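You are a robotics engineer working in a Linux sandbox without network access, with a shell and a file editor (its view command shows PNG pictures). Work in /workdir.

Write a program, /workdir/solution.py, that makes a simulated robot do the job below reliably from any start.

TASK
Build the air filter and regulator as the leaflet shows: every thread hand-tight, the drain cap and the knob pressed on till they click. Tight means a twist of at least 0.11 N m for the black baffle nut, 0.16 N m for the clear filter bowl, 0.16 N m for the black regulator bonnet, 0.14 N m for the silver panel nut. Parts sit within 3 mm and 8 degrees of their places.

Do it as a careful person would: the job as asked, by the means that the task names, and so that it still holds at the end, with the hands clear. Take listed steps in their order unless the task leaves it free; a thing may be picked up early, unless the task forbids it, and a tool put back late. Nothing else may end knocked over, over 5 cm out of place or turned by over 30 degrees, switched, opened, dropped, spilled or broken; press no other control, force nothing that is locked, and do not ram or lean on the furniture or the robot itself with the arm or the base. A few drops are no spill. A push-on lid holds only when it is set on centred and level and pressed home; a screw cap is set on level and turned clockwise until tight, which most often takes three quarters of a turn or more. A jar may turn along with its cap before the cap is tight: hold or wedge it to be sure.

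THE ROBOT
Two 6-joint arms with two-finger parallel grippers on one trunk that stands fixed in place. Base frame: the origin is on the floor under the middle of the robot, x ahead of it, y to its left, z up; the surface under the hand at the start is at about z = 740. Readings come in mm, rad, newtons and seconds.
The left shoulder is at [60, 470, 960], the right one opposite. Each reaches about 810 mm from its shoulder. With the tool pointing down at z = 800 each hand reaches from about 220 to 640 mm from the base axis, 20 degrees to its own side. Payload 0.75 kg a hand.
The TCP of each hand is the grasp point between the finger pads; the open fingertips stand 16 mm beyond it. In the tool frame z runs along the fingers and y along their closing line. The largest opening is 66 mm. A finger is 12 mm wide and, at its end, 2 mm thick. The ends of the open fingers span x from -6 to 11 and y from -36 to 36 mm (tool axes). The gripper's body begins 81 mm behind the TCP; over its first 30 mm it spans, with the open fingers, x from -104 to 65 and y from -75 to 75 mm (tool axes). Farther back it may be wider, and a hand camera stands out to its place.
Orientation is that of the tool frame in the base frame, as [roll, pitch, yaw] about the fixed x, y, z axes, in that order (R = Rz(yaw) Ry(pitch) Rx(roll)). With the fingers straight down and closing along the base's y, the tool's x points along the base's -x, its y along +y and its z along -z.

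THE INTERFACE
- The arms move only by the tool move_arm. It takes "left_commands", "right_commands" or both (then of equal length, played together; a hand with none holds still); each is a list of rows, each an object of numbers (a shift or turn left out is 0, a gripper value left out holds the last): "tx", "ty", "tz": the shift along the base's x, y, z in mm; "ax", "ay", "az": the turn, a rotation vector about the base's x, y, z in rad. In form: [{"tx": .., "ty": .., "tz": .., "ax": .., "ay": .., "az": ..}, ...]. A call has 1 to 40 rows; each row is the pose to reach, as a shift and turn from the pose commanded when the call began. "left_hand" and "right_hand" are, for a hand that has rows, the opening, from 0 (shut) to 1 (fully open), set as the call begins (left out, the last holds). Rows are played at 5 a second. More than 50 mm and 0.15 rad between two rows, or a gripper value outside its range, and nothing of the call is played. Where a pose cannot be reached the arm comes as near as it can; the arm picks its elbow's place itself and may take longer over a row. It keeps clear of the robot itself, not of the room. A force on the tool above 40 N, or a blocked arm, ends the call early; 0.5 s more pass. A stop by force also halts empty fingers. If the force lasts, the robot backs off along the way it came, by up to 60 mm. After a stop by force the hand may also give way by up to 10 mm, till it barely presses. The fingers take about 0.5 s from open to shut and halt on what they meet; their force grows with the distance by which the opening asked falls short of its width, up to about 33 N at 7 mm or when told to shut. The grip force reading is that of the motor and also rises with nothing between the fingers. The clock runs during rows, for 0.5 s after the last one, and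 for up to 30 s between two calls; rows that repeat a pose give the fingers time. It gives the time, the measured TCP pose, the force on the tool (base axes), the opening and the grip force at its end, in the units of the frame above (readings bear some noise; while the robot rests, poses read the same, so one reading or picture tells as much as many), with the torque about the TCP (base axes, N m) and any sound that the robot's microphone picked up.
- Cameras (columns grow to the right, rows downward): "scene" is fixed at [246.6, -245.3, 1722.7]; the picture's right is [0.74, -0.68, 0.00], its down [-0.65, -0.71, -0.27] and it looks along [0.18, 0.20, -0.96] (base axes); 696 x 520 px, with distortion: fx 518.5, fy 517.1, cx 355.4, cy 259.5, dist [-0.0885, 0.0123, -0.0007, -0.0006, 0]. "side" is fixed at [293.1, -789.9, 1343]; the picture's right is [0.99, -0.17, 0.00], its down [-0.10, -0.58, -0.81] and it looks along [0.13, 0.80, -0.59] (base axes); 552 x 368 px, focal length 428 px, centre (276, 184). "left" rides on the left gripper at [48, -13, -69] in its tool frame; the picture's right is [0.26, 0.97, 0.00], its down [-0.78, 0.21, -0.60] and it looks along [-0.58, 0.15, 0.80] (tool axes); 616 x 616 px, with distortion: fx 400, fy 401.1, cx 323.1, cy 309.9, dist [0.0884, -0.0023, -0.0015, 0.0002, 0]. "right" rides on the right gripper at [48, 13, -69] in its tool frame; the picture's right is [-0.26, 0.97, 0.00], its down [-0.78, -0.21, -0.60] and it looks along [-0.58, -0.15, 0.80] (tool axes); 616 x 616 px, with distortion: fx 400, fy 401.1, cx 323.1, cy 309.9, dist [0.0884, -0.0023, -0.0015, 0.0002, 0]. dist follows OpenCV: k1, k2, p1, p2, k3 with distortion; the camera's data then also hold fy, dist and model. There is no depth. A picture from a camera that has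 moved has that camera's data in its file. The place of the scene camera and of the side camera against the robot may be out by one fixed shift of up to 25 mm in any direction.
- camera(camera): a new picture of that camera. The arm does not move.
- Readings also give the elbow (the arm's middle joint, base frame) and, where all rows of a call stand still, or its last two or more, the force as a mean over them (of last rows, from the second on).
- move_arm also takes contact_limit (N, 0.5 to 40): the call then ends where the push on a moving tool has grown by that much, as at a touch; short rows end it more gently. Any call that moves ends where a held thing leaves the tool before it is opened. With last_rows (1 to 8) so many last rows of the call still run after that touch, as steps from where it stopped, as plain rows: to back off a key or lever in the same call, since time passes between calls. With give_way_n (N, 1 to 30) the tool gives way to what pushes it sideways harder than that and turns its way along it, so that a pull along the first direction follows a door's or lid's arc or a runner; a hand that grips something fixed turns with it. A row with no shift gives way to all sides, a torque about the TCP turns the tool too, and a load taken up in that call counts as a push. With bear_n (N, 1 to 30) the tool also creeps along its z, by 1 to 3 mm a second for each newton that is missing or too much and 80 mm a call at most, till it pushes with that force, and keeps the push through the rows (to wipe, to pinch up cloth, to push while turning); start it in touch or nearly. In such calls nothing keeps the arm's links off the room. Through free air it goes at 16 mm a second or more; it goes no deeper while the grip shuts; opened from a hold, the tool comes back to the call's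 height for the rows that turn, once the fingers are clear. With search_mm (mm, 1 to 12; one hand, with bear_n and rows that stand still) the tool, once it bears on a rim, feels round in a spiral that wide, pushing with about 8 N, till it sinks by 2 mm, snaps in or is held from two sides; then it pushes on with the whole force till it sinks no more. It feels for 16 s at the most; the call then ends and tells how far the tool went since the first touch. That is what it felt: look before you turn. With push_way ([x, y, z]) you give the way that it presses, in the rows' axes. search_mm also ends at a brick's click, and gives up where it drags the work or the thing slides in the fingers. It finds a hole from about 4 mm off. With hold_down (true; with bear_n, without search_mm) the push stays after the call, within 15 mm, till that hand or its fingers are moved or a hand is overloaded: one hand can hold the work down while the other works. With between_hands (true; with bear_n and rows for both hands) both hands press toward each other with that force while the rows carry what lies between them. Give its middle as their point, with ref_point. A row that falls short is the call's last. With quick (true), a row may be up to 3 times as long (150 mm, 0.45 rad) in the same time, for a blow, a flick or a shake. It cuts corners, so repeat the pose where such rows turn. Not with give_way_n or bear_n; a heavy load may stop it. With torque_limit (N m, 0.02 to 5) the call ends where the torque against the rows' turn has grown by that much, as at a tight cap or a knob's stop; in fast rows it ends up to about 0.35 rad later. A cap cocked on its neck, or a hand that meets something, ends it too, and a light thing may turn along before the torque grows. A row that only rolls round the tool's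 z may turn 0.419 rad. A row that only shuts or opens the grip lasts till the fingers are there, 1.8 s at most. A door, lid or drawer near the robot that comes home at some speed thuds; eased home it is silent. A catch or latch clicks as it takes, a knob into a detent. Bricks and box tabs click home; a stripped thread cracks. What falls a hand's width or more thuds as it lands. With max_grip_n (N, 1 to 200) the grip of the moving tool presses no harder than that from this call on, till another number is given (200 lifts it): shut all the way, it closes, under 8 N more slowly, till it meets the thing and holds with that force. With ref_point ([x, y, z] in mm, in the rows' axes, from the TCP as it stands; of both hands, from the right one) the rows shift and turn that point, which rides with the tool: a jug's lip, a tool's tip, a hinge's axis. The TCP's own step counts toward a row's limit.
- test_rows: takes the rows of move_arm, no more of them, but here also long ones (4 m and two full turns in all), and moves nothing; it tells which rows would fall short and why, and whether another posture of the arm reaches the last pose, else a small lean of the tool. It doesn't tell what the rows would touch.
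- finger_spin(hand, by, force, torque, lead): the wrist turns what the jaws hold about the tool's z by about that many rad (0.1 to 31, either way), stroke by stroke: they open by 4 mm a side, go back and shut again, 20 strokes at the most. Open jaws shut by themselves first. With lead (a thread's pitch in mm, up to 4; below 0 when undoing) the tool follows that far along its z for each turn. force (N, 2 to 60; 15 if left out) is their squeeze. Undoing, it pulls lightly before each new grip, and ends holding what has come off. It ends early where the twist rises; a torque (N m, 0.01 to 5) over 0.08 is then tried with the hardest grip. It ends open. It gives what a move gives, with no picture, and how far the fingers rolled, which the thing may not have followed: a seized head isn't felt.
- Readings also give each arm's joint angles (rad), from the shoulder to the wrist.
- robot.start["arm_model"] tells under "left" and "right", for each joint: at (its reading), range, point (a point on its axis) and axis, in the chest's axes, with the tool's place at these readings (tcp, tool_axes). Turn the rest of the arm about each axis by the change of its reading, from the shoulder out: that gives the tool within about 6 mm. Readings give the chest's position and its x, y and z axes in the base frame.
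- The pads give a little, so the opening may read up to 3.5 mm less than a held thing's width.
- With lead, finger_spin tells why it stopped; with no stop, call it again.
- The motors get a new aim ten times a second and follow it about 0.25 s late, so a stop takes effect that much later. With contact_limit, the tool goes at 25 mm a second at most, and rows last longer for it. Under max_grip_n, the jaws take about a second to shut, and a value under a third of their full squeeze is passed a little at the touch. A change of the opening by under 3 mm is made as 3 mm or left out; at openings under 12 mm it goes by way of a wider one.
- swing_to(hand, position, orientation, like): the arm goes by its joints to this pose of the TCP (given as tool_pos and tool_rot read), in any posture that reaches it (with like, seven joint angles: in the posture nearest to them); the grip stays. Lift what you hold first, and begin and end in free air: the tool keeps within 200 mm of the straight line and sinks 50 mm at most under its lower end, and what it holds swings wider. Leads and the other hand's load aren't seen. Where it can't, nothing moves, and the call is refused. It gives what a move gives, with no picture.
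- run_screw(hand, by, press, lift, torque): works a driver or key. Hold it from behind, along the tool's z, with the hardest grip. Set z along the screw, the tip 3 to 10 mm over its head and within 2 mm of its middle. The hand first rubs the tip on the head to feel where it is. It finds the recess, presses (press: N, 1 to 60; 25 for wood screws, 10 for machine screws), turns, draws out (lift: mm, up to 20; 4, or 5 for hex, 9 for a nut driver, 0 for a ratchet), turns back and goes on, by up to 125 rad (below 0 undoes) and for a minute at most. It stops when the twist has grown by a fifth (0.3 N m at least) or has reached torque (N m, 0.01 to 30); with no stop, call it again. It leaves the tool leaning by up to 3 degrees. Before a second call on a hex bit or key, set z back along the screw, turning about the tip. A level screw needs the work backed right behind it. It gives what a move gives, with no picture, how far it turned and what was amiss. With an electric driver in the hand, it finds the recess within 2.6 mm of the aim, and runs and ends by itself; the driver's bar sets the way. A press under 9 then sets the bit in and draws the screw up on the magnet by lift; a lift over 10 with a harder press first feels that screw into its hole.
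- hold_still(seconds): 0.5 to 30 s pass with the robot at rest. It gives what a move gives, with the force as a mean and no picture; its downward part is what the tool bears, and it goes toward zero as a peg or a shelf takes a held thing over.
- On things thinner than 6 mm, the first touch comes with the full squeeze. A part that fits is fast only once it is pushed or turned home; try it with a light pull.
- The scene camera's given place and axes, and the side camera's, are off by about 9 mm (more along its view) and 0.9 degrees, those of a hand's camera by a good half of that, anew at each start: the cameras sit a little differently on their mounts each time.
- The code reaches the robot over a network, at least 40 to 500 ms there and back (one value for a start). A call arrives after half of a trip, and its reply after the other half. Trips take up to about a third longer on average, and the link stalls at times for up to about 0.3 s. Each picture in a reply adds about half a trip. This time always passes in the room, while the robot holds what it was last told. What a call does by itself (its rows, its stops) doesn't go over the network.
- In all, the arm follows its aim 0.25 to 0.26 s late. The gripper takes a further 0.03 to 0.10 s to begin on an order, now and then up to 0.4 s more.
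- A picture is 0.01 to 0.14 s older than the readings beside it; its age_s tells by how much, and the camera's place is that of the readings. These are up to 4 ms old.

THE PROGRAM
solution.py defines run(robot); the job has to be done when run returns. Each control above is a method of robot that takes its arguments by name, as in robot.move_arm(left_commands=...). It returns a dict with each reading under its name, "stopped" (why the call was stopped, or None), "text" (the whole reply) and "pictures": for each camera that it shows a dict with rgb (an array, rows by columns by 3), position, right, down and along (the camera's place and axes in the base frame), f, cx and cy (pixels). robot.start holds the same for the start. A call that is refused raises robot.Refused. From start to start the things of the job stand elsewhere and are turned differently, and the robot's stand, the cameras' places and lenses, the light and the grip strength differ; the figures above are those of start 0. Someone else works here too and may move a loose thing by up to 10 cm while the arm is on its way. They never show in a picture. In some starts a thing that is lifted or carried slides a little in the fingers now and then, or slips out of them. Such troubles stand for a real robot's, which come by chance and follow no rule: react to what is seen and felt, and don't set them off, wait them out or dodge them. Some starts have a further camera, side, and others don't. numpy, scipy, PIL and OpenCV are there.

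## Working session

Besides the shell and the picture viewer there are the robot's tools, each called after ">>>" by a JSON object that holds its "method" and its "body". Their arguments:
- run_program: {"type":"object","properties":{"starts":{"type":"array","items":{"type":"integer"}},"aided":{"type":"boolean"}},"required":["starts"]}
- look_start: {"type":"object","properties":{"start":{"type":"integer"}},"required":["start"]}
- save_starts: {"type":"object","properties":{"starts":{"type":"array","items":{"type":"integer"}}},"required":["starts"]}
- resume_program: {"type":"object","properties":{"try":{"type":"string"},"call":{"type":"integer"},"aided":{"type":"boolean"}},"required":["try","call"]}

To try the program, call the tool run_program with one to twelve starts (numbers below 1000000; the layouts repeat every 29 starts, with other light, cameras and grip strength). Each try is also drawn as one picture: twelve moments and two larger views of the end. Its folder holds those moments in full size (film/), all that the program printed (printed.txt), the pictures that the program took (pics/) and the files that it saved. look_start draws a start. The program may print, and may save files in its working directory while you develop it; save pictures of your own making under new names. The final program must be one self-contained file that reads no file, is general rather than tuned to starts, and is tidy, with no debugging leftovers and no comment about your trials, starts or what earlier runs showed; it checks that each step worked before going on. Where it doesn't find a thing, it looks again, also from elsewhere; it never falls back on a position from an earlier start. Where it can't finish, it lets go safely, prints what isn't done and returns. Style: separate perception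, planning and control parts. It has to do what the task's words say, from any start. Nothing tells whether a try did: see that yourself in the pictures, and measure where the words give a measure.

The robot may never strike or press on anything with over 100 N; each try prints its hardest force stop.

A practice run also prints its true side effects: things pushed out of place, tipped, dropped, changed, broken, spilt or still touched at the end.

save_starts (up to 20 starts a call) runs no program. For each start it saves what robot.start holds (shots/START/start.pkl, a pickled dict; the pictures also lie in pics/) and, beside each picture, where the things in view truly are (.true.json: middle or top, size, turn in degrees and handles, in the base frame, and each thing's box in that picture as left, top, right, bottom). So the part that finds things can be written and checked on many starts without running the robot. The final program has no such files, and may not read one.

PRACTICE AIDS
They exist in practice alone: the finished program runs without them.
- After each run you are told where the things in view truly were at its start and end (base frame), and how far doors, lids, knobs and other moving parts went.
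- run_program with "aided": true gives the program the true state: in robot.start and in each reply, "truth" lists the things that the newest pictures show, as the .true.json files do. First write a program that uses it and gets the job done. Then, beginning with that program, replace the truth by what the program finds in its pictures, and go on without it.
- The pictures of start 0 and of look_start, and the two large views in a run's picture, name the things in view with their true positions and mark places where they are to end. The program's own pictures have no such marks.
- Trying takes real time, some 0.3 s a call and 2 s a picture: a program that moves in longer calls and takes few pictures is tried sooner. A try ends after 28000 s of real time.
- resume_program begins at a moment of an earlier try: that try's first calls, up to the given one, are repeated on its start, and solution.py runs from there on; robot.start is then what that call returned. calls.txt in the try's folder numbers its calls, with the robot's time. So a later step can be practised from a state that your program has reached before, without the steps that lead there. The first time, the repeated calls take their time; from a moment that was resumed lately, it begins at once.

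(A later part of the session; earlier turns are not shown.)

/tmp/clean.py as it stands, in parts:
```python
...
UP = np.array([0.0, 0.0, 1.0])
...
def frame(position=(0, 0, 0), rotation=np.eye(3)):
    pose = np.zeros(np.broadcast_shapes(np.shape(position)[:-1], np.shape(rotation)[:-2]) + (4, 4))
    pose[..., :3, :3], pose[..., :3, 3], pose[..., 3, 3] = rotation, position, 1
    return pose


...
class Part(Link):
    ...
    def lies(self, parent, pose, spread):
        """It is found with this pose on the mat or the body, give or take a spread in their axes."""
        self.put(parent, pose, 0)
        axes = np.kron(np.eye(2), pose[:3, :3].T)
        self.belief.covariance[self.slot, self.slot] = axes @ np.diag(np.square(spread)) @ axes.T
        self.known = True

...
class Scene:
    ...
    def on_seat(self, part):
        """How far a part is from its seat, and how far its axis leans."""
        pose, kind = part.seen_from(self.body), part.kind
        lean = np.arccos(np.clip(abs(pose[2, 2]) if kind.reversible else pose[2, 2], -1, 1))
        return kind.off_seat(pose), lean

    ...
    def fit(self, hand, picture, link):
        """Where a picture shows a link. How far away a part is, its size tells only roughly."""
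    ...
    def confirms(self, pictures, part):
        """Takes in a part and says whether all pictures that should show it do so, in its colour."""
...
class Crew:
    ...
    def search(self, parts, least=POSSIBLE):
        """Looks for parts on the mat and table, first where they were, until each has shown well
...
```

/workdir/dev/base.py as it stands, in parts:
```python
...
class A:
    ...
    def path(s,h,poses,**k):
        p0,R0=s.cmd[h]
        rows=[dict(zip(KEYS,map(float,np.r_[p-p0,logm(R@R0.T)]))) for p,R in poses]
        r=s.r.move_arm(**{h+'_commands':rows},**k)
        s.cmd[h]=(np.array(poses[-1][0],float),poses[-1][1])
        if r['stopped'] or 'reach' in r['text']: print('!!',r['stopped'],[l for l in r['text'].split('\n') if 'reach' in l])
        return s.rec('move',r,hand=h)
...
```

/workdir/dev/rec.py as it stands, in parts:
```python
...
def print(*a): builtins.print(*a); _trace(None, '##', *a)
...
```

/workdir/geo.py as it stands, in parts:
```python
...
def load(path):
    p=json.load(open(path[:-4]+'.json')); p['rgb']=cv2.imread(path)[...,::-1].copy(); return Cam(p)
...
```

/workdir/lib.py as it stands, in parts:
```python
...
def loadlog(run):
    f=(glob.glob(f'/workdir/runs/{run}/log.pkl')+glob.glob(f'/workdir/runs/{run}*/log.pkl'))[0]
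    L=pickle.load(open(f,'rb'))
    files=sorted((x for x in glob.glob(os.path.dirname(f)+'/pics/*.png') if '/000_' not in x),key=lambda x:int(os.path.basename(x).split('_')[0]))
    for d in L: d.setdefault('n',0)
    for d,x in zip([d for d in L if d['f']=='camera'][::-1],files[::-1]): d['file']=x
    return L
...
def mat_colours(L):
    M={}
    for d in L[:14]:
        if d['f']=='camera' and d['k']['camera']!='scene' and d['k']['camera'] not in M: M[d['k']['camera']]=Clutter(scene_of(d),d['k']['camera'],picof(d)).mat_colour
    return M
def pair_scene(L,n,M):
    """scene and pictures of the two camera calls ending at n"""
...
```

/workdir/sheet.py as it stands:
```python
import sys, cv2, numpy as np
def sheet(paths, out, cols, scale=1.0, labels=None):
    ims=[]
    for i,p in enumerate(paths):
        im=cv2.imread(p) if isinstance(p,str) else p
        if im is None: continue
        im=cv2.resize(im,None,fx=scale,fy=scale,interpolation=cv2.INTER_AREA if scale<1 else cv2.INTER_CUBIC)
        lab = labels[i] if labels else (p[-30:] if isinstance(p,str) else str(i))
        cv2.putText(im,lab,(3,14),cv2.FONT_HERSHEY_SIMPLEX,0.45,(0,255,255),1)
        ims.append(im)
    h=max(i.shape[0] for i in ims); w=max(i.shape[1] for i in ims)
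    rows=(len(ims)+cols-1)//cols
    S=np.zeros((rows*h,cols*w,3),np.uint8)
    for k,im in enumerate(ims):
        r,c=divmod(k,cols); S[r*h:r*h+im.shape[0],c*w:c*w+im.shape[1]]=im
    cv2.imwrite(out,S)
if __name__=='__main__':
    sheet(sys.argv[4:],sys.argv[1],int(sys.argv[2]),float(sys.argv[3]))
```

```bash
cd /workdir && sed -n '/^def plan_push/,/^def /p' src/50_planning.py; grep -h -A1 "pressed.*h5/w46" runs/039*/trace.txt runs/04[012]*/trace.txt | grep pressed | cut -c1-170
```

```text
def plan_push(scene, part):
    """The grasp that presses a part down. Where it leans, a finger comes down on its higher side."""
    access = Access(scene, Obstacles(scene, [part]), scene.seat_of(part.kind), [part.kind.push],
                    lift=25, tilts=(0.15, 0.7))
    if np.isinf(access.best.min()):
        raise Setback("there is no room to press it")
    access.costs += 60 * (about_z(SPINS)[:, :, 0] @ part.seen_from(scene.body)[:3, 2]) ** 2
    return access.grasp(np.unravel_index(access.costs.argmin(), access.costs.shape)[:3])


def cruise_height(scene, held):
117 pressed right h5/w46/r0 t25 s50 c0 1 [-0.1  0.3 48.5 -0.8 -0.2] TRUE [-4.0, -1.0, 47.0] y-131 t0
112 pressed left h5/w46/r0 t20 s310 c0 1 [-0.1  0.  47.1 -0.9  0.6] TRUE [1.0, 5.0, 47.0] y-105 t0
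129 pressed right h5/w46/r0 t25 s50 c0 1 [ 0.   0.2 48.5 -0.4 -0.5] TRUE [-2.0, 1.0, 47.0] y155 t0
124 pressed right h5/w46/r0 t25 s50 c0 1 [-0.1  0.1 47.8 -0.6 -0.4] TRUE [-1.0, -5.0, 47.0] y-127 t0
146 pressed right h5/w46/r0 t15 s40 c0 1 [ 0.3  0.1 51.   3.6  3.6] TRUE [1.0, 1.0, 52.0] y-35 t10
170 pressed right h5/w46/r0 t15 s40 c0 1 [ 0.  -0.2 47.2 -1.2 -0.3] TRUE [1.0, 1.0, 47.0] y-35 t0
115 pressed left h5/w46/r0 t15 s310 c0 1 [-0.3 -0.2 47.  -0.9  0.1] TRUE [-1.0, 4.0, 47.0] y-109 t0
154 pressed left h5/w46/r0 t25 s320 c0 1 [-0.1 -0.3 48.1 -0.5  0.3] TRUE [-5.0, -3.0, 47.0] y-135 t0
174 pressed left h5/w46/r0 t20 s310 c0 1 [ 0.2 -0.4 52.7  3.5 -4.3] TRUE [-1.0, 4.0, 54.0] y-107 t15
197 pressed left h5/w46/r0 t20 s310 c0 1 [ 0.2 -0.4 53.8  5.7 -4.9] TRUE [-0.0, 4.0, 54.0] y-107 t15
220 pressed left h5/w46/r0 t20 s310 c0 1 [ 0.2 -0.3 52.6  3.1 -4.5] TRUE [-0.0, 4.0, 54.0] y-107 t15
241 pressed left h5/w46/r0 t20 s310 c0 1 [ 0.2 -0.4 53.2  3.4 -3.1] TRUE [-0.0, 4.0, 54.0] y-108 t15
265 pressed left h5/w46/r0 t20 s310 c0 1 [-0.   0.1 47.2 -0.9  0.8] TRUE [-1.0, 5.0, 47.0] y-107 t0
152 pressed right h5/w46/r0 t25 s40 c0 1 [-0.1  0.1 47.5 -0.1 -0.2] TRUE [-1.0, 3.0, 47.0] y-102 t0
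149 pressed left h5/w46/r0 t20 s310 c0 1 [-0.1 -0.1 47.2 -0.1  0.4] TRUE [1.0, 1.0, 47.0] y-103 t0
158 pressed right h5/w46/r0 t25 s40 c0 1 [-0.3  0.3 47.3 -0.  -0.3] TRUE [-0.0, 6.0, 47.0] y-91 t0
166 pressed left h5/w46/r0 t25 s300 c0 1 [-0.3 -0.1 47.3 -0.1 -0.2] TRUE [-1.0, 2.0, 48.0] y-114 t1
168 pressed left h5/w46/r0 t15 s320 c0 1 [-0.3 -0.5 48.2  0.2 -0.8] TRUE [1.0, 0.0, 47.0] y-96 t0
133 pressed right h5/w46/r0 t25 s40 c0 1 [ 0.  -0.1 47.2 -1.1 -0.5] TRUE [-8.0, 2.0, 47.0] y-102 t0
155 pressed left h5/w46/r0 t30 s320 c0 1 [ 0.1  0.2 47.5  0.2 -0.3] TRUE [-0.0, 0.0, 47.0] y-84 t0
138 pressed left h5/w46/r0 t15 s320 c0 1 [-0.1 -0.  47.1  0.1  0. ] TRUE [-5.0, 2.0, 47.0] y-99 t0
131 pressed left h5/w46/r0 t30 s320 c0 1 [ 0.   0.1 47.1 -0.4 -0.2] TRUE [-6.0, -1.0, 47.0] y-54 t0
150 pressed right h5/w46/r0 t25 s40 c0 1 [ 0.1 -0.3 47.4 -0.7 -0.8] TRUE [2.0, 6.0, 47.0] y-91 t0
129 pressed left h5/w46/r0 t15 s320 c0 1 [-0.   0.1 47.2  0.2 -0.8] TRUE [2.0, -4.0, 47.0] y-139 t0
159 pressed left h5/w46/r0 t30 s320 c0 1 [ 0.2  0.1 48.2  0.   0.2] TRUE [-5.0, -1.0, 47.0] y-54 t0
125 pressed left h5/w46/r0 t25 s330 c0 1 [ 0.1  0.1 47.6  0.6  0.1] TRUE [-4.0, 2.0, 47.0] y-95 t0
129 pressed right h5/w46/r0 t20 s40 c0 1 [ 0.1 -0.2 47.1 -0.1 -0.3] TRUE [-3.0, -4.0, 47.0] y173 t0
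114 pressed left h5/w46/r0 t20 s310 c0 1 [ 0.2  0.1 48.2  0.3  0.1] TRUE [-4.0, -2.0, 47.0] y-114 t0
120 pressed left h5/w46/r0 t15 s310 c0 1 [-0.1  0.  47.  -0.2  0.2] TRUE [-1.0, -2.0, 47.0] y-106 t0
119 pressed right h5/w46/r0 t25 s30 c0 1 [ 0.2  0.1 50.7 -1.9 -1.8] TRUE [2.0, 3.0, 54.0] y-101 t14
169 pressed right h5/w46/r0 t25 s50 c0 1 [-0.2  0.1 46.9 -0.2  0.1] TRUE [1.0, 3.0, 47.0] y-114 t0
149 pressed left h5/w46/r0 t30 s320 c0 1 [ 0.1  0.3 47.1 -0.  -0.3] TRUE [-6.0, 1.0, 47.0] y-64 t0
269 pressed left h5/w46/r0 t15 s280 c0 1 [-0.7 -0.3 47.7 -0.5 -0.7] TRUE [0.0, 2.0, 47.0] y-90 t0
158 pressed right h5/w46/r0 t35 s50 c0 1 [ 0.   0.  48.  -0.8 -0.5] TRUE [1.0, 2.0, 47.0] y-102 t0
156 pressed left h5/w46/r0 t25 s340 c0 1 [ 0.1  0.5 47.3  0.1 -0.2] TRUE [-0.0, 5.0, 47.0] y-103 t0
207 pressed right h5/w46/r0 t25 s40 c0 1 [-0.1 -0.  47.  -0.3  0.1] TRUE [-1.0, 7.0, 48.0] y-88 t0
118 pressed left h5/w46/r0 t30 s330 c0 1 [-0.1 -0.1 47.4  0.2 -0.1] TRUE [2.0, 1.0, 47.0] y-96 t0
179 pressed right h5/w46/r0 t25 s50 c0 1 [-0.  -0.  47.4 -0.6 -0.4] TRUE [-0.0, -3.0, 47.0] y47 t0
178 pressed left h5/w46/r0 t30 s300 c0 1 [-0.1 -0.  47.8 -0.1  0.8] TRUE [-3.0, 3.0, 48.0] y-31 t1
121 pressed right h5/w46/r0 t25 s50 c0 1 [ 0.4 -0.4 47.9 -0.3 -0.7] TRUE [-7.0, -2.0, 47.0] y-108 t0
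154 pressed left h5/w46/r0 t30 s320 c0 0 [ 0.  -0.  48.2 -0.  -0. ] TRUE [-1.0, 0.0, 57.0] y-97 t22
216 pressed right h5/w46/r0 t40 s50 c0 1 [ 0.2 -0.3 47.4  0.2 -0.3] TRUE [2.0, 2.0, 47.0] y-161 t0
```

```bash
cd /workdir && sed -n '/CHECK on1$/,/CHECK 2$/p' runs/039_start22/trace.txt | cut -c1-150 | head -70; python3 - <<'EOF'
exec(open('lib.py').read())
run='runs/047_start97'
cams=[int(l.split()[0]) for l in open(run+'/calls.txt') if 'camera' in l]
files=sorted((x for x in glob.glob(run+'/pics/*.png') if '/000_' not in x),key=lambda x:int(os.path.basename(x).split('_')[0]))
F=dict(zip(cams,files)); print(len(cams),len(files))
ims=[];lab=[]
for n in (142,143,150,157,163,164,171,179,185,186,201,207,222,228,229,245,250,259,285,286,293,304):
    im=cv2.imread(F[n]); b,g,r=im.astype(float).transpose(2,0,1)
    m=cv2.GaussianBlur(((r>1.55*g+5)&(g<1.25*b)).astype('f4'),(0,0),30); y,x=np.unravel_index(m.argmax(),m.shape)
    c=np.pad(im,((100,100),(100,100),(0,0)))[y:y+200,x:x+200]
    ims.append((255*(c/255.)**.7).astype('u1')); lab.append('%d %s'%(n,F[n].split('_')[-1][0]))
sheet(ims,'v/a.png',6,1.25,lab)
EOF
```

```text
109 CHECK on1
116  miss right [ 0.4 -0.5 -2.4 -0.1 -0.  -0.3]
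117  miss right [-0.1 -0.3 -1.  -0.   0.1 -0.3]
118 push [0.9 0.1 4.1] [2.7, 3.5, 3.5]
119 push [-0.  -0.7 -0.1] [1.6, 2.0, 5.9]
120 push [-0.  -0.8 -0.2] [-3.3, -5.0, 8.1]
124 pressed right h5/w46/r0 t25 s50 c0 1 [-0.1  0.1 47.8 -0.6 -0.4] TRUE [-1.0, -5.0, 47.0] y-127 t0
124 CHECK 2
358 358Traceback (most recent call last):
  File "<stdin>", line 8, in <module>
KeyError: 259
```

View /workdir/v/a.png

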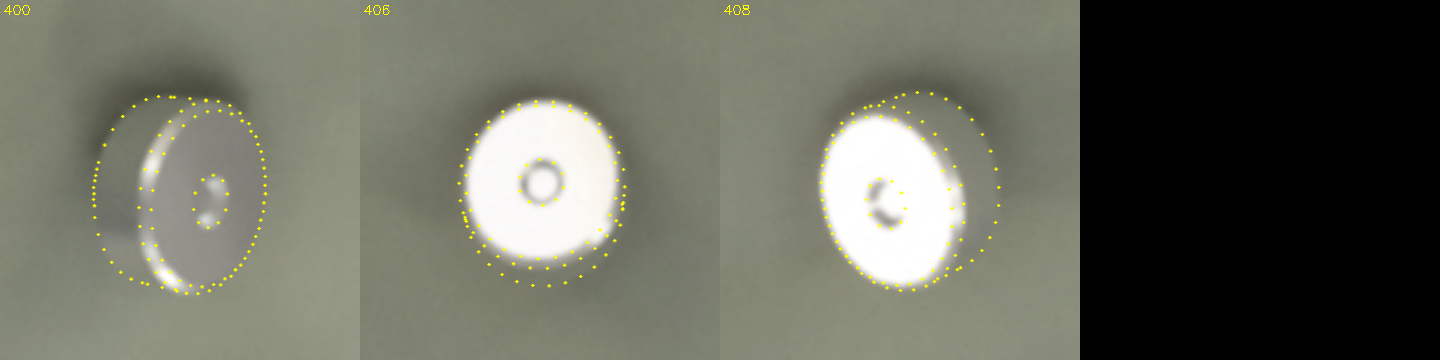

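```bash
cd /workdir && grep -c "seal: it did not go home" runs/039*/trace.txt runs/04[012]*/trace.txt | grep -v ":0"; sed -n '/CHECK on1$/,/CHECK 2$/p' runs/039_start9/trace.txt | cut -c1-150 | head -70; python3 - <<'EOF'
exec(open('lib.py').read())
run='runs/047_start97'
cams=[int(l.split()[0]) for l in open(run+'/calls.txt') if 'camera' in l]
files=sorted((x for x in glob.glob(run+'/pics/*.png') if '/000_' not in x),key=lambda x:int(os.path.basename(x).split('_')[0]))
F=dict(zip(cams,files)); print(len(cams),len(files))
ims=[];lab=[]
for n in (142,143,150,157,163,164,171,179,185,186,201,207,222,228,229,245,250,258,285,286,293,304):
    im=cv2.imread(F[n]); b,g,r=im.astype(float).transpose(2,0,1)
    m=cv2.GaussianBlur(((r>1.55*g+5)&(g<1.25*b)).astype('f4'),(0,0),30); y,x=np.unravel_index(m.argmax(),m.shape)
    c=np.pad(im,((120,120),(120,120),(0,0)))[y:y+240,x:x+240]
    ims.append((255*(c/255.)**.7).astype('u1')); lab.append('%d %s'%(n,F[n].split('_')[-1][0]))
sheet(ims,'v/a.png',6,1.05,lab)
EOF
```

```text
runs/039_start3/trace.txt:1
runs/039_start9/trace.txt:4
runs/041_start81/trace.txt:1
runs/042_start85/trace.txt:1
157 CHECK on1
164  miss left [ 0.4 -0.8  2.1 -0.2 -0.3 -0.1]
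165  miss left [ 1.   0.5 -0.7  0.2  0.   0.1]
166  miss left [-0.1  0.8 -2.   0.3  0.2  0.1]
167  miss left [-0.1  0.8 -2.   0.3  0.2  0.1]
168 push [ 1.1 -2.1  6.8] [2.7, -1.4, 8.0]
169 push [ 1.4 -2.4  6.4] [6.0, -4.0, 11.4]
170 push [ 1.2 -2.1  6.3] [5.5, -5.5, 13.7]
174 pressed left h5/w46/r0 t20 s310 c0 1 [ 0.2 -0.4 52.7  3.5 -4.3] TRUE [-1.0, 4.0, 54.0] y-107 t15
174 ## Setback, red bowl seal: it did not go home
183 examined red bowl seal True [ 0.1 -0.4 55.8  5.6 -7.7] TRUE [-0.0, 4.0, 54.0] y-107 t15
183 CHECK on1
190  miss left [-0.1  0.6 -0.5  0.3  0.1  0.1]
191 push [ 1.2 -1.4  5.9] [2.5, -1.0, 4.9]
192 push [ 1.8 -2.2  5.3] [-5.0, 5.2, 8.9]
193 push [ 1.7 -2.1  5.2] [11.7, -10.8, 11.7]
197 pressed left h5/w46/r0 t20 s310 c0 1 [ 0.2 -0.4 53.8  5.7 -4.9] TRUE [-0.0, 4.0, 54.0] y-107 t15
197 ## Setback, red bowl seal: it did not go home
204 examined red bowl seal True [ 0.2 -0.2 57.   5.  -3.7] TRUE [-0.0, 4.0, 54.0] y-107 t15
204 CHECK on1
211  miss left [ 0.3  1.1 -0.6  0.  -0.2 -0.1]
212  miss left [-0.8 -0.5 -1.1  0.   0.   0.2]
213  miss left [-0.2  0.4 -0.  -0.   0.1  0. ]
214 push [ 1.7 -1.2  6. ] [0.8, 0.0, 8.1]
215 push [ 2.5 -1.9  5.5] [9.1, -7.7, 14.6]
216 push [ 2.2 -1.7  5.5] [12.6, -12.6, 12.1]
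220 pressed left h5/w46/r0 t20 s310 c0 1 [ 0.2 -0.3 52.6  3.1 -4.5] TRUE [-0.0, 4.0, 54.0] y-107 t15
220 ## Setback, red bowl seal: it did not go home
227 examined red bowl seal True [ 0.2 -0.3 57.3  5.2 -3.4] TRUE [-0.0, 4.0, 54.0] y-107 t15
227 CHECK on1
234  miss left [-0.7 -0.1 -0.7  0.3 -0.  -0.2]
235 push [ 1.8 -1.5  6.2] [1.7, -2.7, 7.7]
236 push [ 2.  -1.6  5.8] [10.8, -11.9, 12.6]
237 push [ 1.9 -1.5  5.8] [13.7, -13.3, 13.1]
241 pressed left h5/w46/r0 t20 s310 c0 1 [ 0.2 -0.4 53.2  3.4 -3.1] TRUE [-0.0, 4.0, 54.0] y-108 t15
241 ## Setback, red bowl seal: it did not go home
248 examined red bowl seal True [ 0.1 -0.2 55.2  6.5 -8.5] TRUE [-0.0, 4.0, 54.0] y-108 t15
248 CHECK on1
255  miss left [ 0.3  0.9 -0.7  0.3  0.1 -0.2]
256  miss left [-1.4 -0.2 -2.9 -0.   0.3  0.3]
257  miss left [ 1.4 -1.   2.9 -0.  -0.1 -0.2]
258  miss left [ 0.8  0.  -0.9  0.  -0.2 -0.2]
259 push [-0.  -2.1  6.2] [3.1, -2.6, 8.1]
260 push [ 0.5 -2.5  5.7] [6.9, -5.1, 13.2]
261 push [ 0.3 -2.4  5.7] [11.1, -11.1, 14.5]
265 pressed left h5/w46/r0 t20 s310 c0 1 [-0.   0.1 47.2 -0.9  0.8] TRUE [-1.0, 5.0, 47.0] y-107 t0
265 CHECK 2
358 358
```

View /workdir/v/a.png

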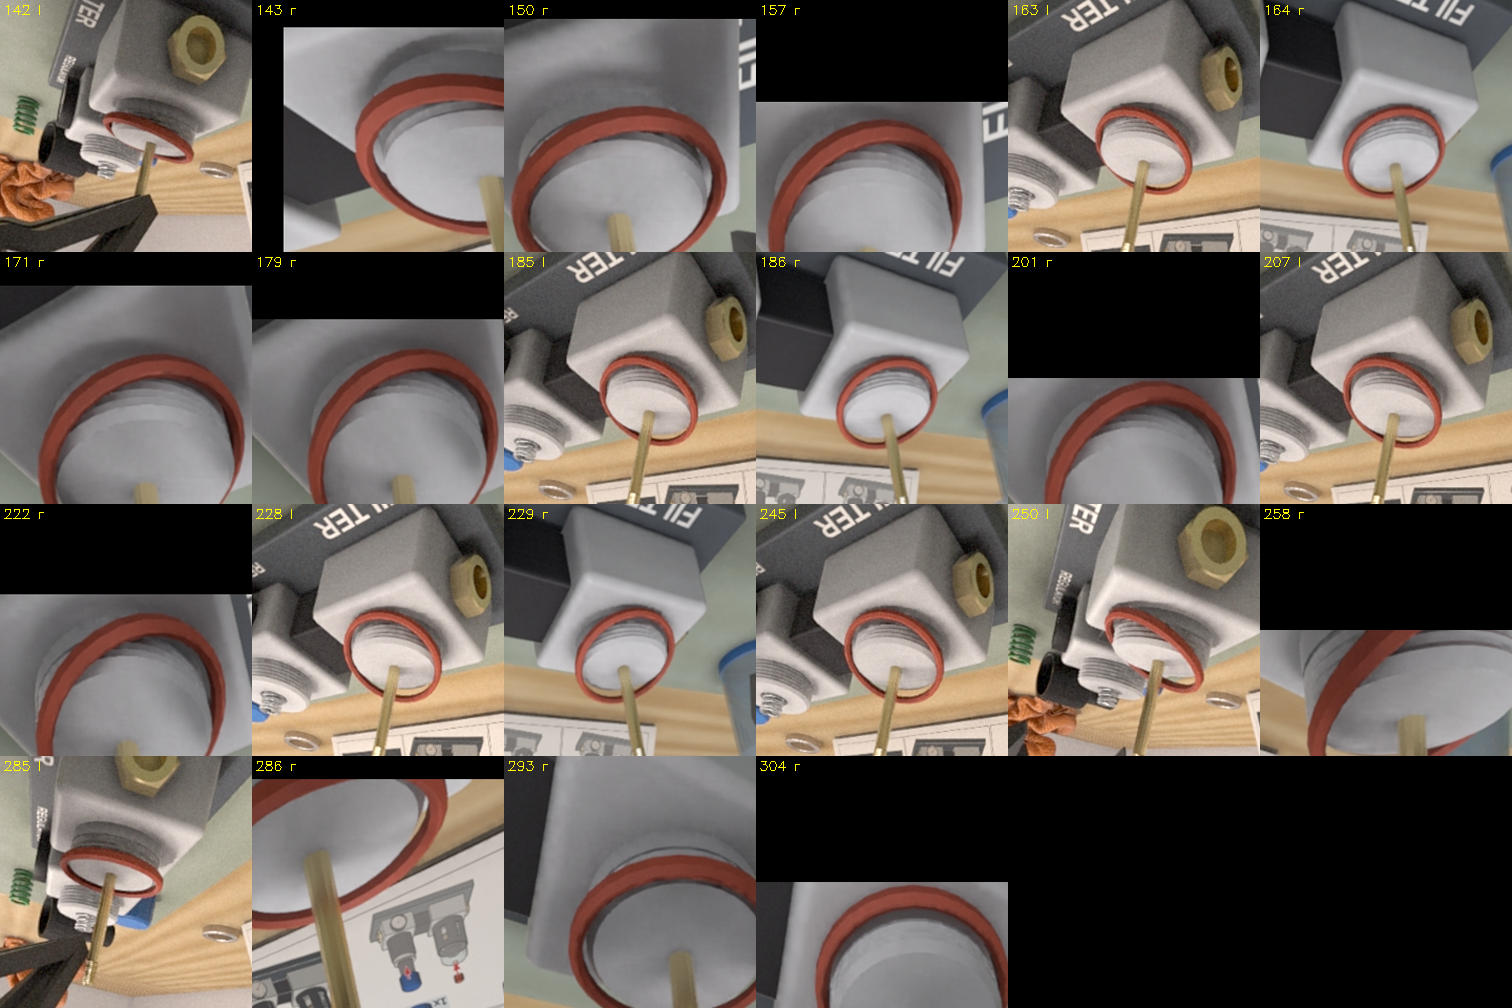

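```bash
cd /workdir && cat dev/rec.py dev/full.py; python3 - <<'EOF'
exec(open('lib.py').read())
import re
for f in sorted(glob.glob('runs/039*/trace.txt')+glob.glob('runs/04[012]*/trace.txt')):
    run=f.split('/')[1]; T=open(f).read()
    P=[(int(m[1]),m[2]) for m in re.finditer(r'^(\d+) pressed (\w+ h5/w46/r0 t\d+ s\d+)',T,re.M)]
    if not P: continue
    L=pickle.load(open('runs/%s/log.pkl'%run,'rb')); D={d.get('n'):d for d in L}
    for n,g in P:
        out=[]
        k=n-1
        while D[k]['f']!='camera': k-=1
        for j in range(k,n+1):
            t=[t for t in D[j]['r'].get('truth',[]) if 'seal' in t['name']]
            out.append('%d/%d'%(t[0]['centre'][2]-804,t[0].get('tilt',0)) if t else '-')
        print(run,n,g.replace('h5/w46/r0 ',''),' '.join(out))
EOF
```

```text
# ---- dev only ----
import pickle, time, re, glob
np.set_printoptions(suppress=True, linewidth=200, precision=1)
class Rec:
    """records all calls"""
    def __init__(s, robot): s._r = robot; s.start = robot.start; s.Refused = robot.Refused; s.log = [dict(f='start', k={}, r=s._slim(robot.start, True))]; s.note = {}; s.base = 0; s.checks = {}
    def _slim(s, r, keep=False):
        d = dict(r); d['pictures'] = {c: {**p, 'rgb': cv2.imencode('.png', p['rgb'])[1] if keep else None} for c, p in r.get('pictures', {}).items()}
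        return d
    def n(s): return s.base + len(s.log) - 1
    def __getattr__(s, f):
        def call(**k):
            r = getattr(s._r, f)(**k); s.log.append(dict(f=f, k=k, r=s._slim(r), note=dict(s.note), n=s.n() + 1, fits=[]))
            odd = [l for l in r['text'].split('\n') if not re.match(r'(left|right)(_| joints allow)|time_s|chest|truth|stops so far', l) and l.strip()] if f != 'camera' else []
            if r.get('stopped') or odd: print('!!', s.n(), f, (' | '.join(odd) or r.get('stopped')).replace('; the commanded pose is now the measured one', ' [reset]')[:300])
            return r
        return call
    def save(s): pickle.dump(s.log, open('log.pkl', 'wb')); pickle.dump(s.checks, open('checks.pkl', 'wb'))
def pointing(position, way):
    """The frame whose z points this way and whose y is level."""
    return frame(position, about_z(np.arctan2(way[1], way[0])) @ about_y(angle_between(way, UP)))
def truth_pose(t, kind):
    a, b = np.radians(t['yaw']), np.radians(t['tilt'])
    up = np.array([np.cos(a) * np.sin(b), np.sin(a) * np.sin(b), np.cos(b)])
    return pointing(np.array(t['centre']) - up * kind.height / 2, up)
def _fmt(x):
    if isinstance(x, Grasp): return '%s h%.0f/w%.0f/r%.0f t%.0f s%.0f c%.0f' % (x.hand, x.hold.height, x.hold.width, x.hold.room, *np.degrees([x.tilt, x.spin, x.cant]))
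    if isinstance(x, np.ndarray) and x.shape == (6,): x = x * np.repeat([1, 57.3], 3)
    return str(np.round(x, 1)) if isinstance(x, (float, np.floating)) else str(x)
import builtins
def _trace(self, *a): builtins.print(REC[0].n(), *map(_fmt, a), file=open('trace.txt', 'a'))
def print(*a): builtins.print(*a); _trace(None, '##', *a)
Job.trace = _trace
Arm.trace = lambda self, d: _trace(self, ' miss', self.hand, d)
REC = []
_fit = Scene.fit
def _logged_fit(self, hand, picture, link):
    cam = self.hands[hand].camera; before = link.seen_from(cam); s = _fit(self, hand, picture, link)
    if REC and 'fits' in REC[0].log[-1]:
        f = EdgeFit(picture, link.shapes, self.blockers(hand, link)); pose = before if s is None else s.pose
        REC[0].log[-1]['fits'].append(dict(name=link.kind.name if isinstance(link, Part) else 'body' if link is self.body else 'mat', mat=self.mat.pose, hand=hand, mat_colours={h: m.mat_colour for h, m in self.hands.items()}, before=before, pose=pose, doubt=self.belief.doubt(cam, link),
            support=s and s.support, surprise=s and s.surprise, px=picture.project(apply(pose, f.outline(pose)[:, 0])).astype(np.float32),
            camera=cam.pose, parts=[p.pose.astype(np.float32) if p.known else None for p in self.parts], body=self.body.pose, tools={h: (m.tool.pose, m.opening) for h, m in self.hands.items()}))
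    return s
Scene.fit = _logged_fit
def get_state(job):
    B = job.scene.belief; ix = {id(l): i for i, l in enumerate(B.links)}
    plain = lambda o, skip=(): {k: v for k, v in vars(o).items() if isinstance(v, (bool, int, float, str, np.ndarray, type(None))) and k not in skip}
    return pickle.loads(pickle.dumps(dict(cov=B.covariance, links=[(ix.get(id(l.parent)), plain(l, ('parent',))) for l in B.links],
        hands={h: plain(m) for h, m in job.scene.hands.items()}, arms={h: (plain(a, ('held',)), ix.get(id(a.held)), a.grasp and __import__('dataclasses').astuple(a.grasp)) for h, a in job.arms.items()})))
def set_state(job, st):
    B = job.scene.belief; B.covariance = st['cov']
    for l, (p, d) in zip(B.links, st['links']): l.parent = None if p is None else B.links[p]; vars(l).update(d)
    for h, m in job.scene.hands.items(): vars(m).update(st['hands'][h]); m.tool.shapes = finger_shapes(round(m.opening, 1))
    for h, a in job.arms.items():
        a.adrift = False; vars(a).update(st['arms'][h][0])
        i = st['arms'][h][1]; a.held = None if i is None else B.links[i]
        g = st['arms'][h][2] if len(st['arms'][h]) > 2 else None; a.grasp = g and Grasp(g[0], Hold(*g[1]), *g[2:])
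def check(job, name):
    r = job.robot; r.checks[name] = (r.n(), get_state(job), r.first); job.trace('CHECK', name)
def begin(robot, resume=None):
    robot = Rec(robot); robot.first = robot.log[0]['r']
    if resume:
        n, st, first = pickle.load(open(glob.glob('/workdir/runs/%s*/checks.pkl' % resume[0])[0], 'rb'))[resume[1]]
        now = robot.start; robot.first = first
        robot.start = {**first, 'pictures': {c: {**p, 'rgb': cv2.imdecode(p['rgb'], -1)} for c, p in first['pictures'].items()}}
    job = Job(robot); REC[:] = [robot, job]
    if resume:
        set_state(job, st); robot.base = n
        if 'left_tool_pos' in now:
            print('resumed', [np.abs(difference(read_pose(now, h), job.scene.hands[h].read)).max().round(2) for h in HANDS]); job.scene.follow(now)
    return job
def _tz(self, kind):
    for d in self.robot.log[:-6:-1]:
        for t in d['r'].get('truth', []):
            if t['name'] == kind.name: return 'TRUE %s y%d t%d' % (np.round(apply(inverse(self.scene.body.pose), t['centre']) - kind.axis - UP * kind.height / 2, 0).tolist(), t['yaw'], t['tilt'])
Job.tz = _tz
Job.check = lambda self, name: check(self, name)
def _off(self, part):
    pose = part.seen_from(self.scene.body)
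    return np.r_[pose[:3, 3] - part.kind.axis, np.degrees(pose[:2, 2])]
Job.off = _off
def _found(self, parts, finds):
    T = {t['name']: t for d in self.robot.log for t in d['r'].get('truth', [])}; out = []
    for p in parts:
        m = max([f.merit for f in sorted_out(finds, 0.1) if f.rest.kind is p.kind], default=0)
        e = np.linalg.norm(p.middle - T[p.kind.name]['centre']) if p.known and p.kind.name in T else -1
        if len(parts) == 1 or m < .35 or e > 8: out.append('%s %.2f e%.0f' % (p.kind.name, m, e))
    return ', '.join(out)
Job.found = _found
def run(robot):
    job = begin(robot, RESUME); t0, c0 = time.time(), time.process_time()
    try: go(job)
    except Setback as e: print('SETBACK', e)
    finally: job.robot.save(); print('calls', job.robot.n(), 'real %.0f cpu %.0f MB %d' % (time.time() - t0, time.process_time() - c0, __import__('resource').getrusage(0).ru_maxrss / 1000))
def go_on(job):
    def build():
        for count, part in enumerate(job.scene.parts, 1):
            if not part.home: job.check(count - 1); job.persist(part.kind.name, job.mount, job.scene.parts[:count])
            if count >= LAST: break
    job.build = build; job.work()
LAST = 16
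RESUME=None
def go(job): job.work()
039_start0 117 right t25 s50 13/1 13/1 13/1 13/1 13/1 2/4 0/0 0/0 0/0 0/0 0/0 0/0
039_start13 112 left t20 s310 12/1 12/1 5/10 5/10 1/0 1/0 0/0 0/0 0/0
039_start20 129 right t25 s50 12/1 12/1 12/1 12/1 12/1 3/6 0/0 0/0 0/0 0/0 0/0 0/0
039_start22 124 right t25 s50 12/0 12/0 12/0 4/3 0/0 0/0 0/0 0/0 0/0 0/0
039_start3 146 right t15 s40 13/0 13/0 13/0 13/0 13/0 6/12 6/12 6/11 5/11 5/10 5/10 5/10
039_start3 170 right t15 s40 5/10 5/10 5/10 5/10 5/10 4/9 0/0 0/0 0/0 0/0
039_start4 115 left t15 s310 13/1 13/1 5/6 0/0 0/0 0/0 0/0 0/0 0/0
039_start6 154 left t25 s320 13/0 13/0 12/1 12/1 12/1 6/1 1/0 1/0 0/0 0/0 0/0 0/0
039_start9 174 left t20 s310 12/2 12/2 12/2 12/2 12/2 7/17 7/16 7/16 7/15 7/15 7/15 7/15
039_start9 197 left t20 s310 7/15 7/15 7/15 7/15 7/15 7/15 7/15 7/15 7/15
039_start9 220 left t20 s310 7/15 7/15 7/15 7/15 7/15 7/15 7/15 7/15 7/15 7/15 7/15
039_start9 241 left t20 s310 7/15 7/15 7/15 7/15 7/15 7/15 7/15 7/15 7/15
039_start9 265 left t20 s310 7/15 7/15 7/15 7/15 7/15 7/15 7/15 7/15 0/0 0/0 0/0 0/0
040_start10 152 right t25 s40 12/0 12/0 3/5 0/0 0/0 0/0 0/0 0/0
040_start11 149 left t20 s310 12/2 12/2 12/2 12/2 12/2 7/1 3/6 0/0 0/0 0/0 0/0
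040_start16 158 right t25 s40 12/1 12/1 12/1 12/1 12/1 5/1 0/0 0/0 0/0 0/0 0/0
040_start19 166 left t25 s300 12/3 12/3 12/3 12/3 12/3 7/11 3/4 1/1 1/1 1/1 1/1
040_start2 168 left t15 s320 12/0 12/0 12/0 3/1 0/0 0/0 0/0 0/0 0/0
040_start24 133 right t25 s40 13/0 13/0 13/0 3/4 1/0 0/0 0/0 0/0 0/0
040_start27 155 left t30 s320 12/1 12/1 12/0 12/0 6/13 6/13 6/12 0/0 0/0 0/0 0/0
040_start28 138 left t15 s320 11/4 11/4 4/9 1/0 0/0 0/0 0/0 0/0
040_start5 131 left t30 s320 12/1 12/1 6/0 2/4 0/0 0/0 0/0 0/0
041_start45 150 right t25 s40 13/0 13/0 5/8 0/0 0/0 0/0 0/0 0/0
041_start59 129 left t15 s320 10/0 10/0 1/0 0/0 0/0 0/0 0/0 0/0
041_start63 159 left t30 s320 12/0 12/0 12/0 12/0 12/0 2/3 0/0 0/0 0/0 0/0 0/0
041_start65 125 left t25 s330 12/2 12/2 12/2 12/2 12/2 6/13 0/0 0/0 0/0 0/0 0/0
041_start66 129 right t20 s40 12/0 12/0 6/12 6/12 5/11 0/0 0/0 0/0 0/0
041_start70 114 left t20 s310 12/0 12/0 12/0 2/1 0/0 0/0 0/0 0/0 0/0
041_start72 120 left t15 s310 11/1 11/1 5/11 1/0 0/0 0/0 0/0 0/0
041_start81 119 right t25 s30 12/2 12/2 12/2 12/2 7/14 7/14 7/14 7/14 7/14 7/14 7/14 7/14 7/14 7/14
041_start81 169 right t25 s50 12/0 12/0 6/12 0/0 0/0 0/0 0/0 0/0
041_start83 149 left t30 s320 12/1 12/1 12/1 12/1 7/15 0/0 0/0 0/0 0/0 0/0
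042_start60 269 left t15 s280 12/3 12/3 12/3 12/3 6/10 2/4 0/0 0/0 0/0 0/0
042_start67 158 right t35 s50 11/5 11/5 11/5 11/5 11/5 4/8 1/1 0/0 0/0 0/0 0/0
042_start73 156 left t25 s340 12/3 12/3 12/3 12/3 5/11 5/10 0/0 0/0 0/0 0/0
042_start74 207 right t25 s40 12/1 12/1 12/1 12/1 6/7 0/0 0/0 0/0 0/0 0/0
042_start75 118 left t30 s330 11/4 11/4 11/4 11/3 11/3 11/3 3/1 1/0 0/0 0/0 0/0 0/0
042_start76 179 right t25 s50 13/0 13/0 6/7 1/1 0/0 0/0 0/0 0/0
042_start79 178 left t30 s300 11/5 11/5 11/5 11/5 6/8 3/5 1/1 1/1 1/1 1/1
042_start84 121 right t25 s50 13/0 13/0 13/0 13/0 3/7 0/0 0/0 0/0 0/0 0/0
042_start85 154 left t30 s320 12/0 12/0 12/0 12/0 12/0 12/0 11/12 10/14 9/21 10/22 10/22 10/22
042_start85 216 right t40 s50 11/7 11/7 11/7 11/7 11/7 6/1 1/0 0/0 0/0 0/0 0/0
```

```bash
cd /workdir && cat > dev/sealfit.py <<'EOF'
exec(open('lib.py').read())
import re
cases=[]
for f in sorted(glob.glob('runs/039*/trace.txt')+glob.glob('runs/04[012]*/trace.txt')):
    run=f.split('/')[1]; T=open(f).read()
    ns=[int(m[1]) for m in re.finditer(r'^(\d+) examined red bowl seal',T,re.M)]
    m=re.search(r'^(\d+) CHECK on1$',T,re.M)
    cases.append((run,sorted(set(ns+([int(m[1])] if m else [])))))
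def trial(sc,pics,tip,zs,z0):
    cov=sc.belief.covariance.copy(); p=sc.parts[1]
    p.lies(sc.body, frame(p.kind.axis + UP * (p.kind.seat + z0)),(1,1,zs,tip,tip,0))
    ok=sc.confirms(pics,p); off,lean=sc.on_seat(p)
    sup=[sc.fit(h,q,p) for h,q in pics.items()]
    return '%s z%4.1f t%4.1f s%s'%('Y' if ok else 'n',off[2],np.degrees(lean),'/'.join('%.2f'%s.support if s else '-' for s in sup))
for run,ns in cases:
    L=loadlog(run); M=mat_colours(L); D={d['n']:d for d in L}
    for n in ns:
        if D[n]['f']!='camera' or D[n-1]['f']!='camera': continue
        t=[t for t in D[n]['r'].get('truth',[]) if 'seal' in t['name']]
        out=[trial(*pair_scene(L,n,M),*a) for a in ((.054,4.84,10.2),(.1,4.84,10.2),(.15,4.84,10.2))]
        print(run,n,'TRUE %d/%d'%(t[0]['centre'][2]-804,t[0].get('tilt',0)) if t else '-',' | '.join(out),flush=True)
EOF
time python3 - < dev/sealfit.py
```

```text
Traceback (most recent call last):
  File "<stdin>", line 16, in <module>
  File "<string>", line 106, in mat_colours
  File "<string>", line 29, in picof
KeyError: 'file'

real	0m0.774s
user	0m0.906s
sys	0m0.048s
```

```bash
cd /workdir && for r in runs/039* runs/04[0126]*; do echo -n "$(basename $r):$(ls $r/pics 2>/dev/null | wc -l) "; done; echo; sed -i "s/^for run,ns in cases:/for run,ns in cases:\n    if len(glob.glob('runs\/%s\/pics\/*.png'%run))<100: continue/" dev/sealfit.py; time python3 - < dev/sealfit.py
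```

```text
039_start0:0 039_start13:0 039_start2:0 039_start20:0 039_start22:0 039_start3:0 039_start4:0 039_start6:0 039_start9:0 040_start10:0 040_start11:0 040_start16:0 040_start19:0 040_start2:0 040_start24:0 040_start27:0 040_start28:0 040_start5:0 041_start45:0 041_start59:0 041_start63:0 041_start65:0 041_start66:0 041_start70:0 041_start72:0 041_start81:0 041_start83:0 042_start60:0 042_start67:0 042_start73:0 042_start74:0 042_start75:0 042_start76:0 042_start79:0 042_start84:0 042_start85:0 046_start300:288 046_start302:368 046_start303:350 046_start304:318 046_start305:406 046_start307:370 046_start308:374 046_start310:510 046_start311:314 
real	0m0.411s
user	0m0.542s
sys	0m0.045s
```

```bash
cd /workdir && for r in runs/043* runs/047*; do echo -n "$(basename $r):$(ls $r/pics 2>/dev/null | wc -l) "; done; echo; cat runs/047_start97/pics/114_left.json; echo; cat src/30_belief.py | sed -n '60,155p'
```

```text
043_start87:636 043_start88:620 043_start89:782 043_start90:606 043_start91:632 043_start92:484 043_start93:664 043_start94:648 043_start95:612 047_start100:616 047_start101:650 047_start102:624 047_start103:692 047_start104:750 047_start96:622 047_start97:724 047_start98:628 047_start99:592 
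{"position": [428.4, 14.0, 896.5], "right": [0.7941, 0.5795, -0.1833], "down": [0.1955, 0.0421, 0.9798], "along": [0.5755, -0.8139, -0.0798], "f": 400.0, "cx": 323.1, "cy": 309.9, "fy": 401.1, "dist": [0.0884, -0.0023, -0.0015, 0.0002, 0], "model": "radial", "age_s": 0.035}
    def fade(self, kept, spread):
        """Keeps a share of the present error and draws the rest anew."""
        covariance = self.belief.covariance
        covariance[self.slot] *= kept
        covariance[:, self.slot] *= kept
        self.loosen(np.sqrt(1 - kept ** 2) * np.asarray(spread))
        self.correction = nudged(np.eye(4), kept * difference(self.correction, np.eye(4)))

    def loosen(self, spread):
        self.belief.covariance[self.slot, self.slot] += np.eye(6) * np.square(spread)

    def hang_on(self, parent):
        """Goes over to another parent, staying where it is and as sure of it as before."""
        pose, covariance = self.pose, self.belief.covariance
        rows = (np.kron(np.eye(2), pose[:3, :3].T)
                @ (self.jacobian(pose[:3, 3]) - parent.jacobian(pose[:3, 3])))
        covariance[self.slot] = rows @ covariance
        covariance[:, self.slot] = covariance @ rows.T
        self.parent, self.offset, self.correction = parent, inverse(parent.pose) @ pose, np.eye(4)

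    def correct(self, step):
        self.correction = self.correction @ frame(step[:3], turn(step[3:]))

    @property
    def pose(self):
        own = self.offset @ self.correction
        return own if self.parent is None else self.parent.pose @ own

    def seen_from(self, viewer):
        return inverse(viewer.pose) @ self.pose

    def jacobian(self, point):
        """How the errors shift and turn a point that rides on this link."""
        jacobian = np.zeros((6, len(self.belief.covariance)))
        link = self
        while link is not None:
            pose = link.pose
            axes = pose[:3, :3]
            jacobian[:, link.slot] = np.block([[axes, cross_matrix(pose[:3, 3] - point) @ axes],
                                               [np.zeros((3, 3)), axes]])
            link = link.parent
        return jacobian


class HandModel:
    """Where a hand and its camera truly are, given what the motors read."""

    STAND_SPREAD = (5, 5, 4, 0.006, 0.006, 0)
    JOINT_SPREADS = [(0, 0, 0, 0.002, 0.002, 0.035), (0, 0, 0, 0.003, 0.035, 0),
                     (0, 0.5, 1, 0.003, 0.035, 0.003), (0.5, 0.5, 1, 0.003, 0, 0.035),
                     (0, 0, 0, 0.003, 0.035, 0), (0, 0, 0, 0.003, 0, 0.035),
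                     (3, 3, 3, 0.01, 0.01, 0)]
    DRIFT = np.repeat([0.5, 0.002], 3)
    JITTER = np.repeat([0.25, 0.001], 3)
    MOUNT_SPREAD = (3.5, 3.5, 6, 0.008, 0.008, 0.008)

    def __init__(self, belief, hand, start):
        self.hand, self.read = hand, read_pose(start, hand)
        self.chain = [Link(belief, None, None, self.STAND_SPREAD)]
        for spread in self.JOINT_SPREADS:
            self.chain.append(Link(belief, self.chain[-1], None, spread))
        self.drift = Link(belief, self.chain[-1], None, self.DRIFT)
        self.tool = Link(belief, self.drift, None, self.JITTER)
        self.pinch = Link(belief, self.tool)
        mount = inverse(self.read) @ Picture(start["pictures"][hand]).given_pose
        self.camera = Link(belief, self.tool, mount, self.MOUNT_SPREAD)
        self.mat_colour = np.full(3, 4.8)
        self.follow(start)

    def steps(self, angles):
        shoulder, *rest = joint_steps(self.hand, angles)
        return [frame(SHOULDER[self.hand]), frame(rotation=shoulder[..., :3, :3]), *rest]

    def follow(self, reply):
        read = read_pose(reply, self.hand)
        moved = np.linalg.norm(difference(read, self.read) * np.repeat([1, 200], 3))
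        if moved > 0:
            self.drift.fade(np.exp(-moved / 150), self.DRIFT)
            self.tool.fade(0.0, self.JITTER)
        self.read, self.angles = read, joints_for(self.hand, read)
        for link, step in zip(self.chain, self.steps(self.angles)):
            link.offset = step
        self.opening = float(reply[self.hand + "_grip_width"])
        self.tool.shapes = finger_shapes(round(self.opening, 1))

    def truly_at(self, angles):
        steps = [step @ link.correction for step, link in zip(self.steps(angles), self.chain)]
        return reduce(np.matmul, steps) @ self.drift.correction

    def angles_for(self, tool):
        """The joint readings at which the tool truly has this pose, or each of these."""
        read = tool @ inverse(self.truly_at(self.angles)) @ self.read
        for _ in range(4):
            angles = joints_for(self.hand, read)
            read = tool_at(self.hand, angles) @ inverse(self.truly_at(angles)) @ tool
        return joints_for(self.hand, read)
```

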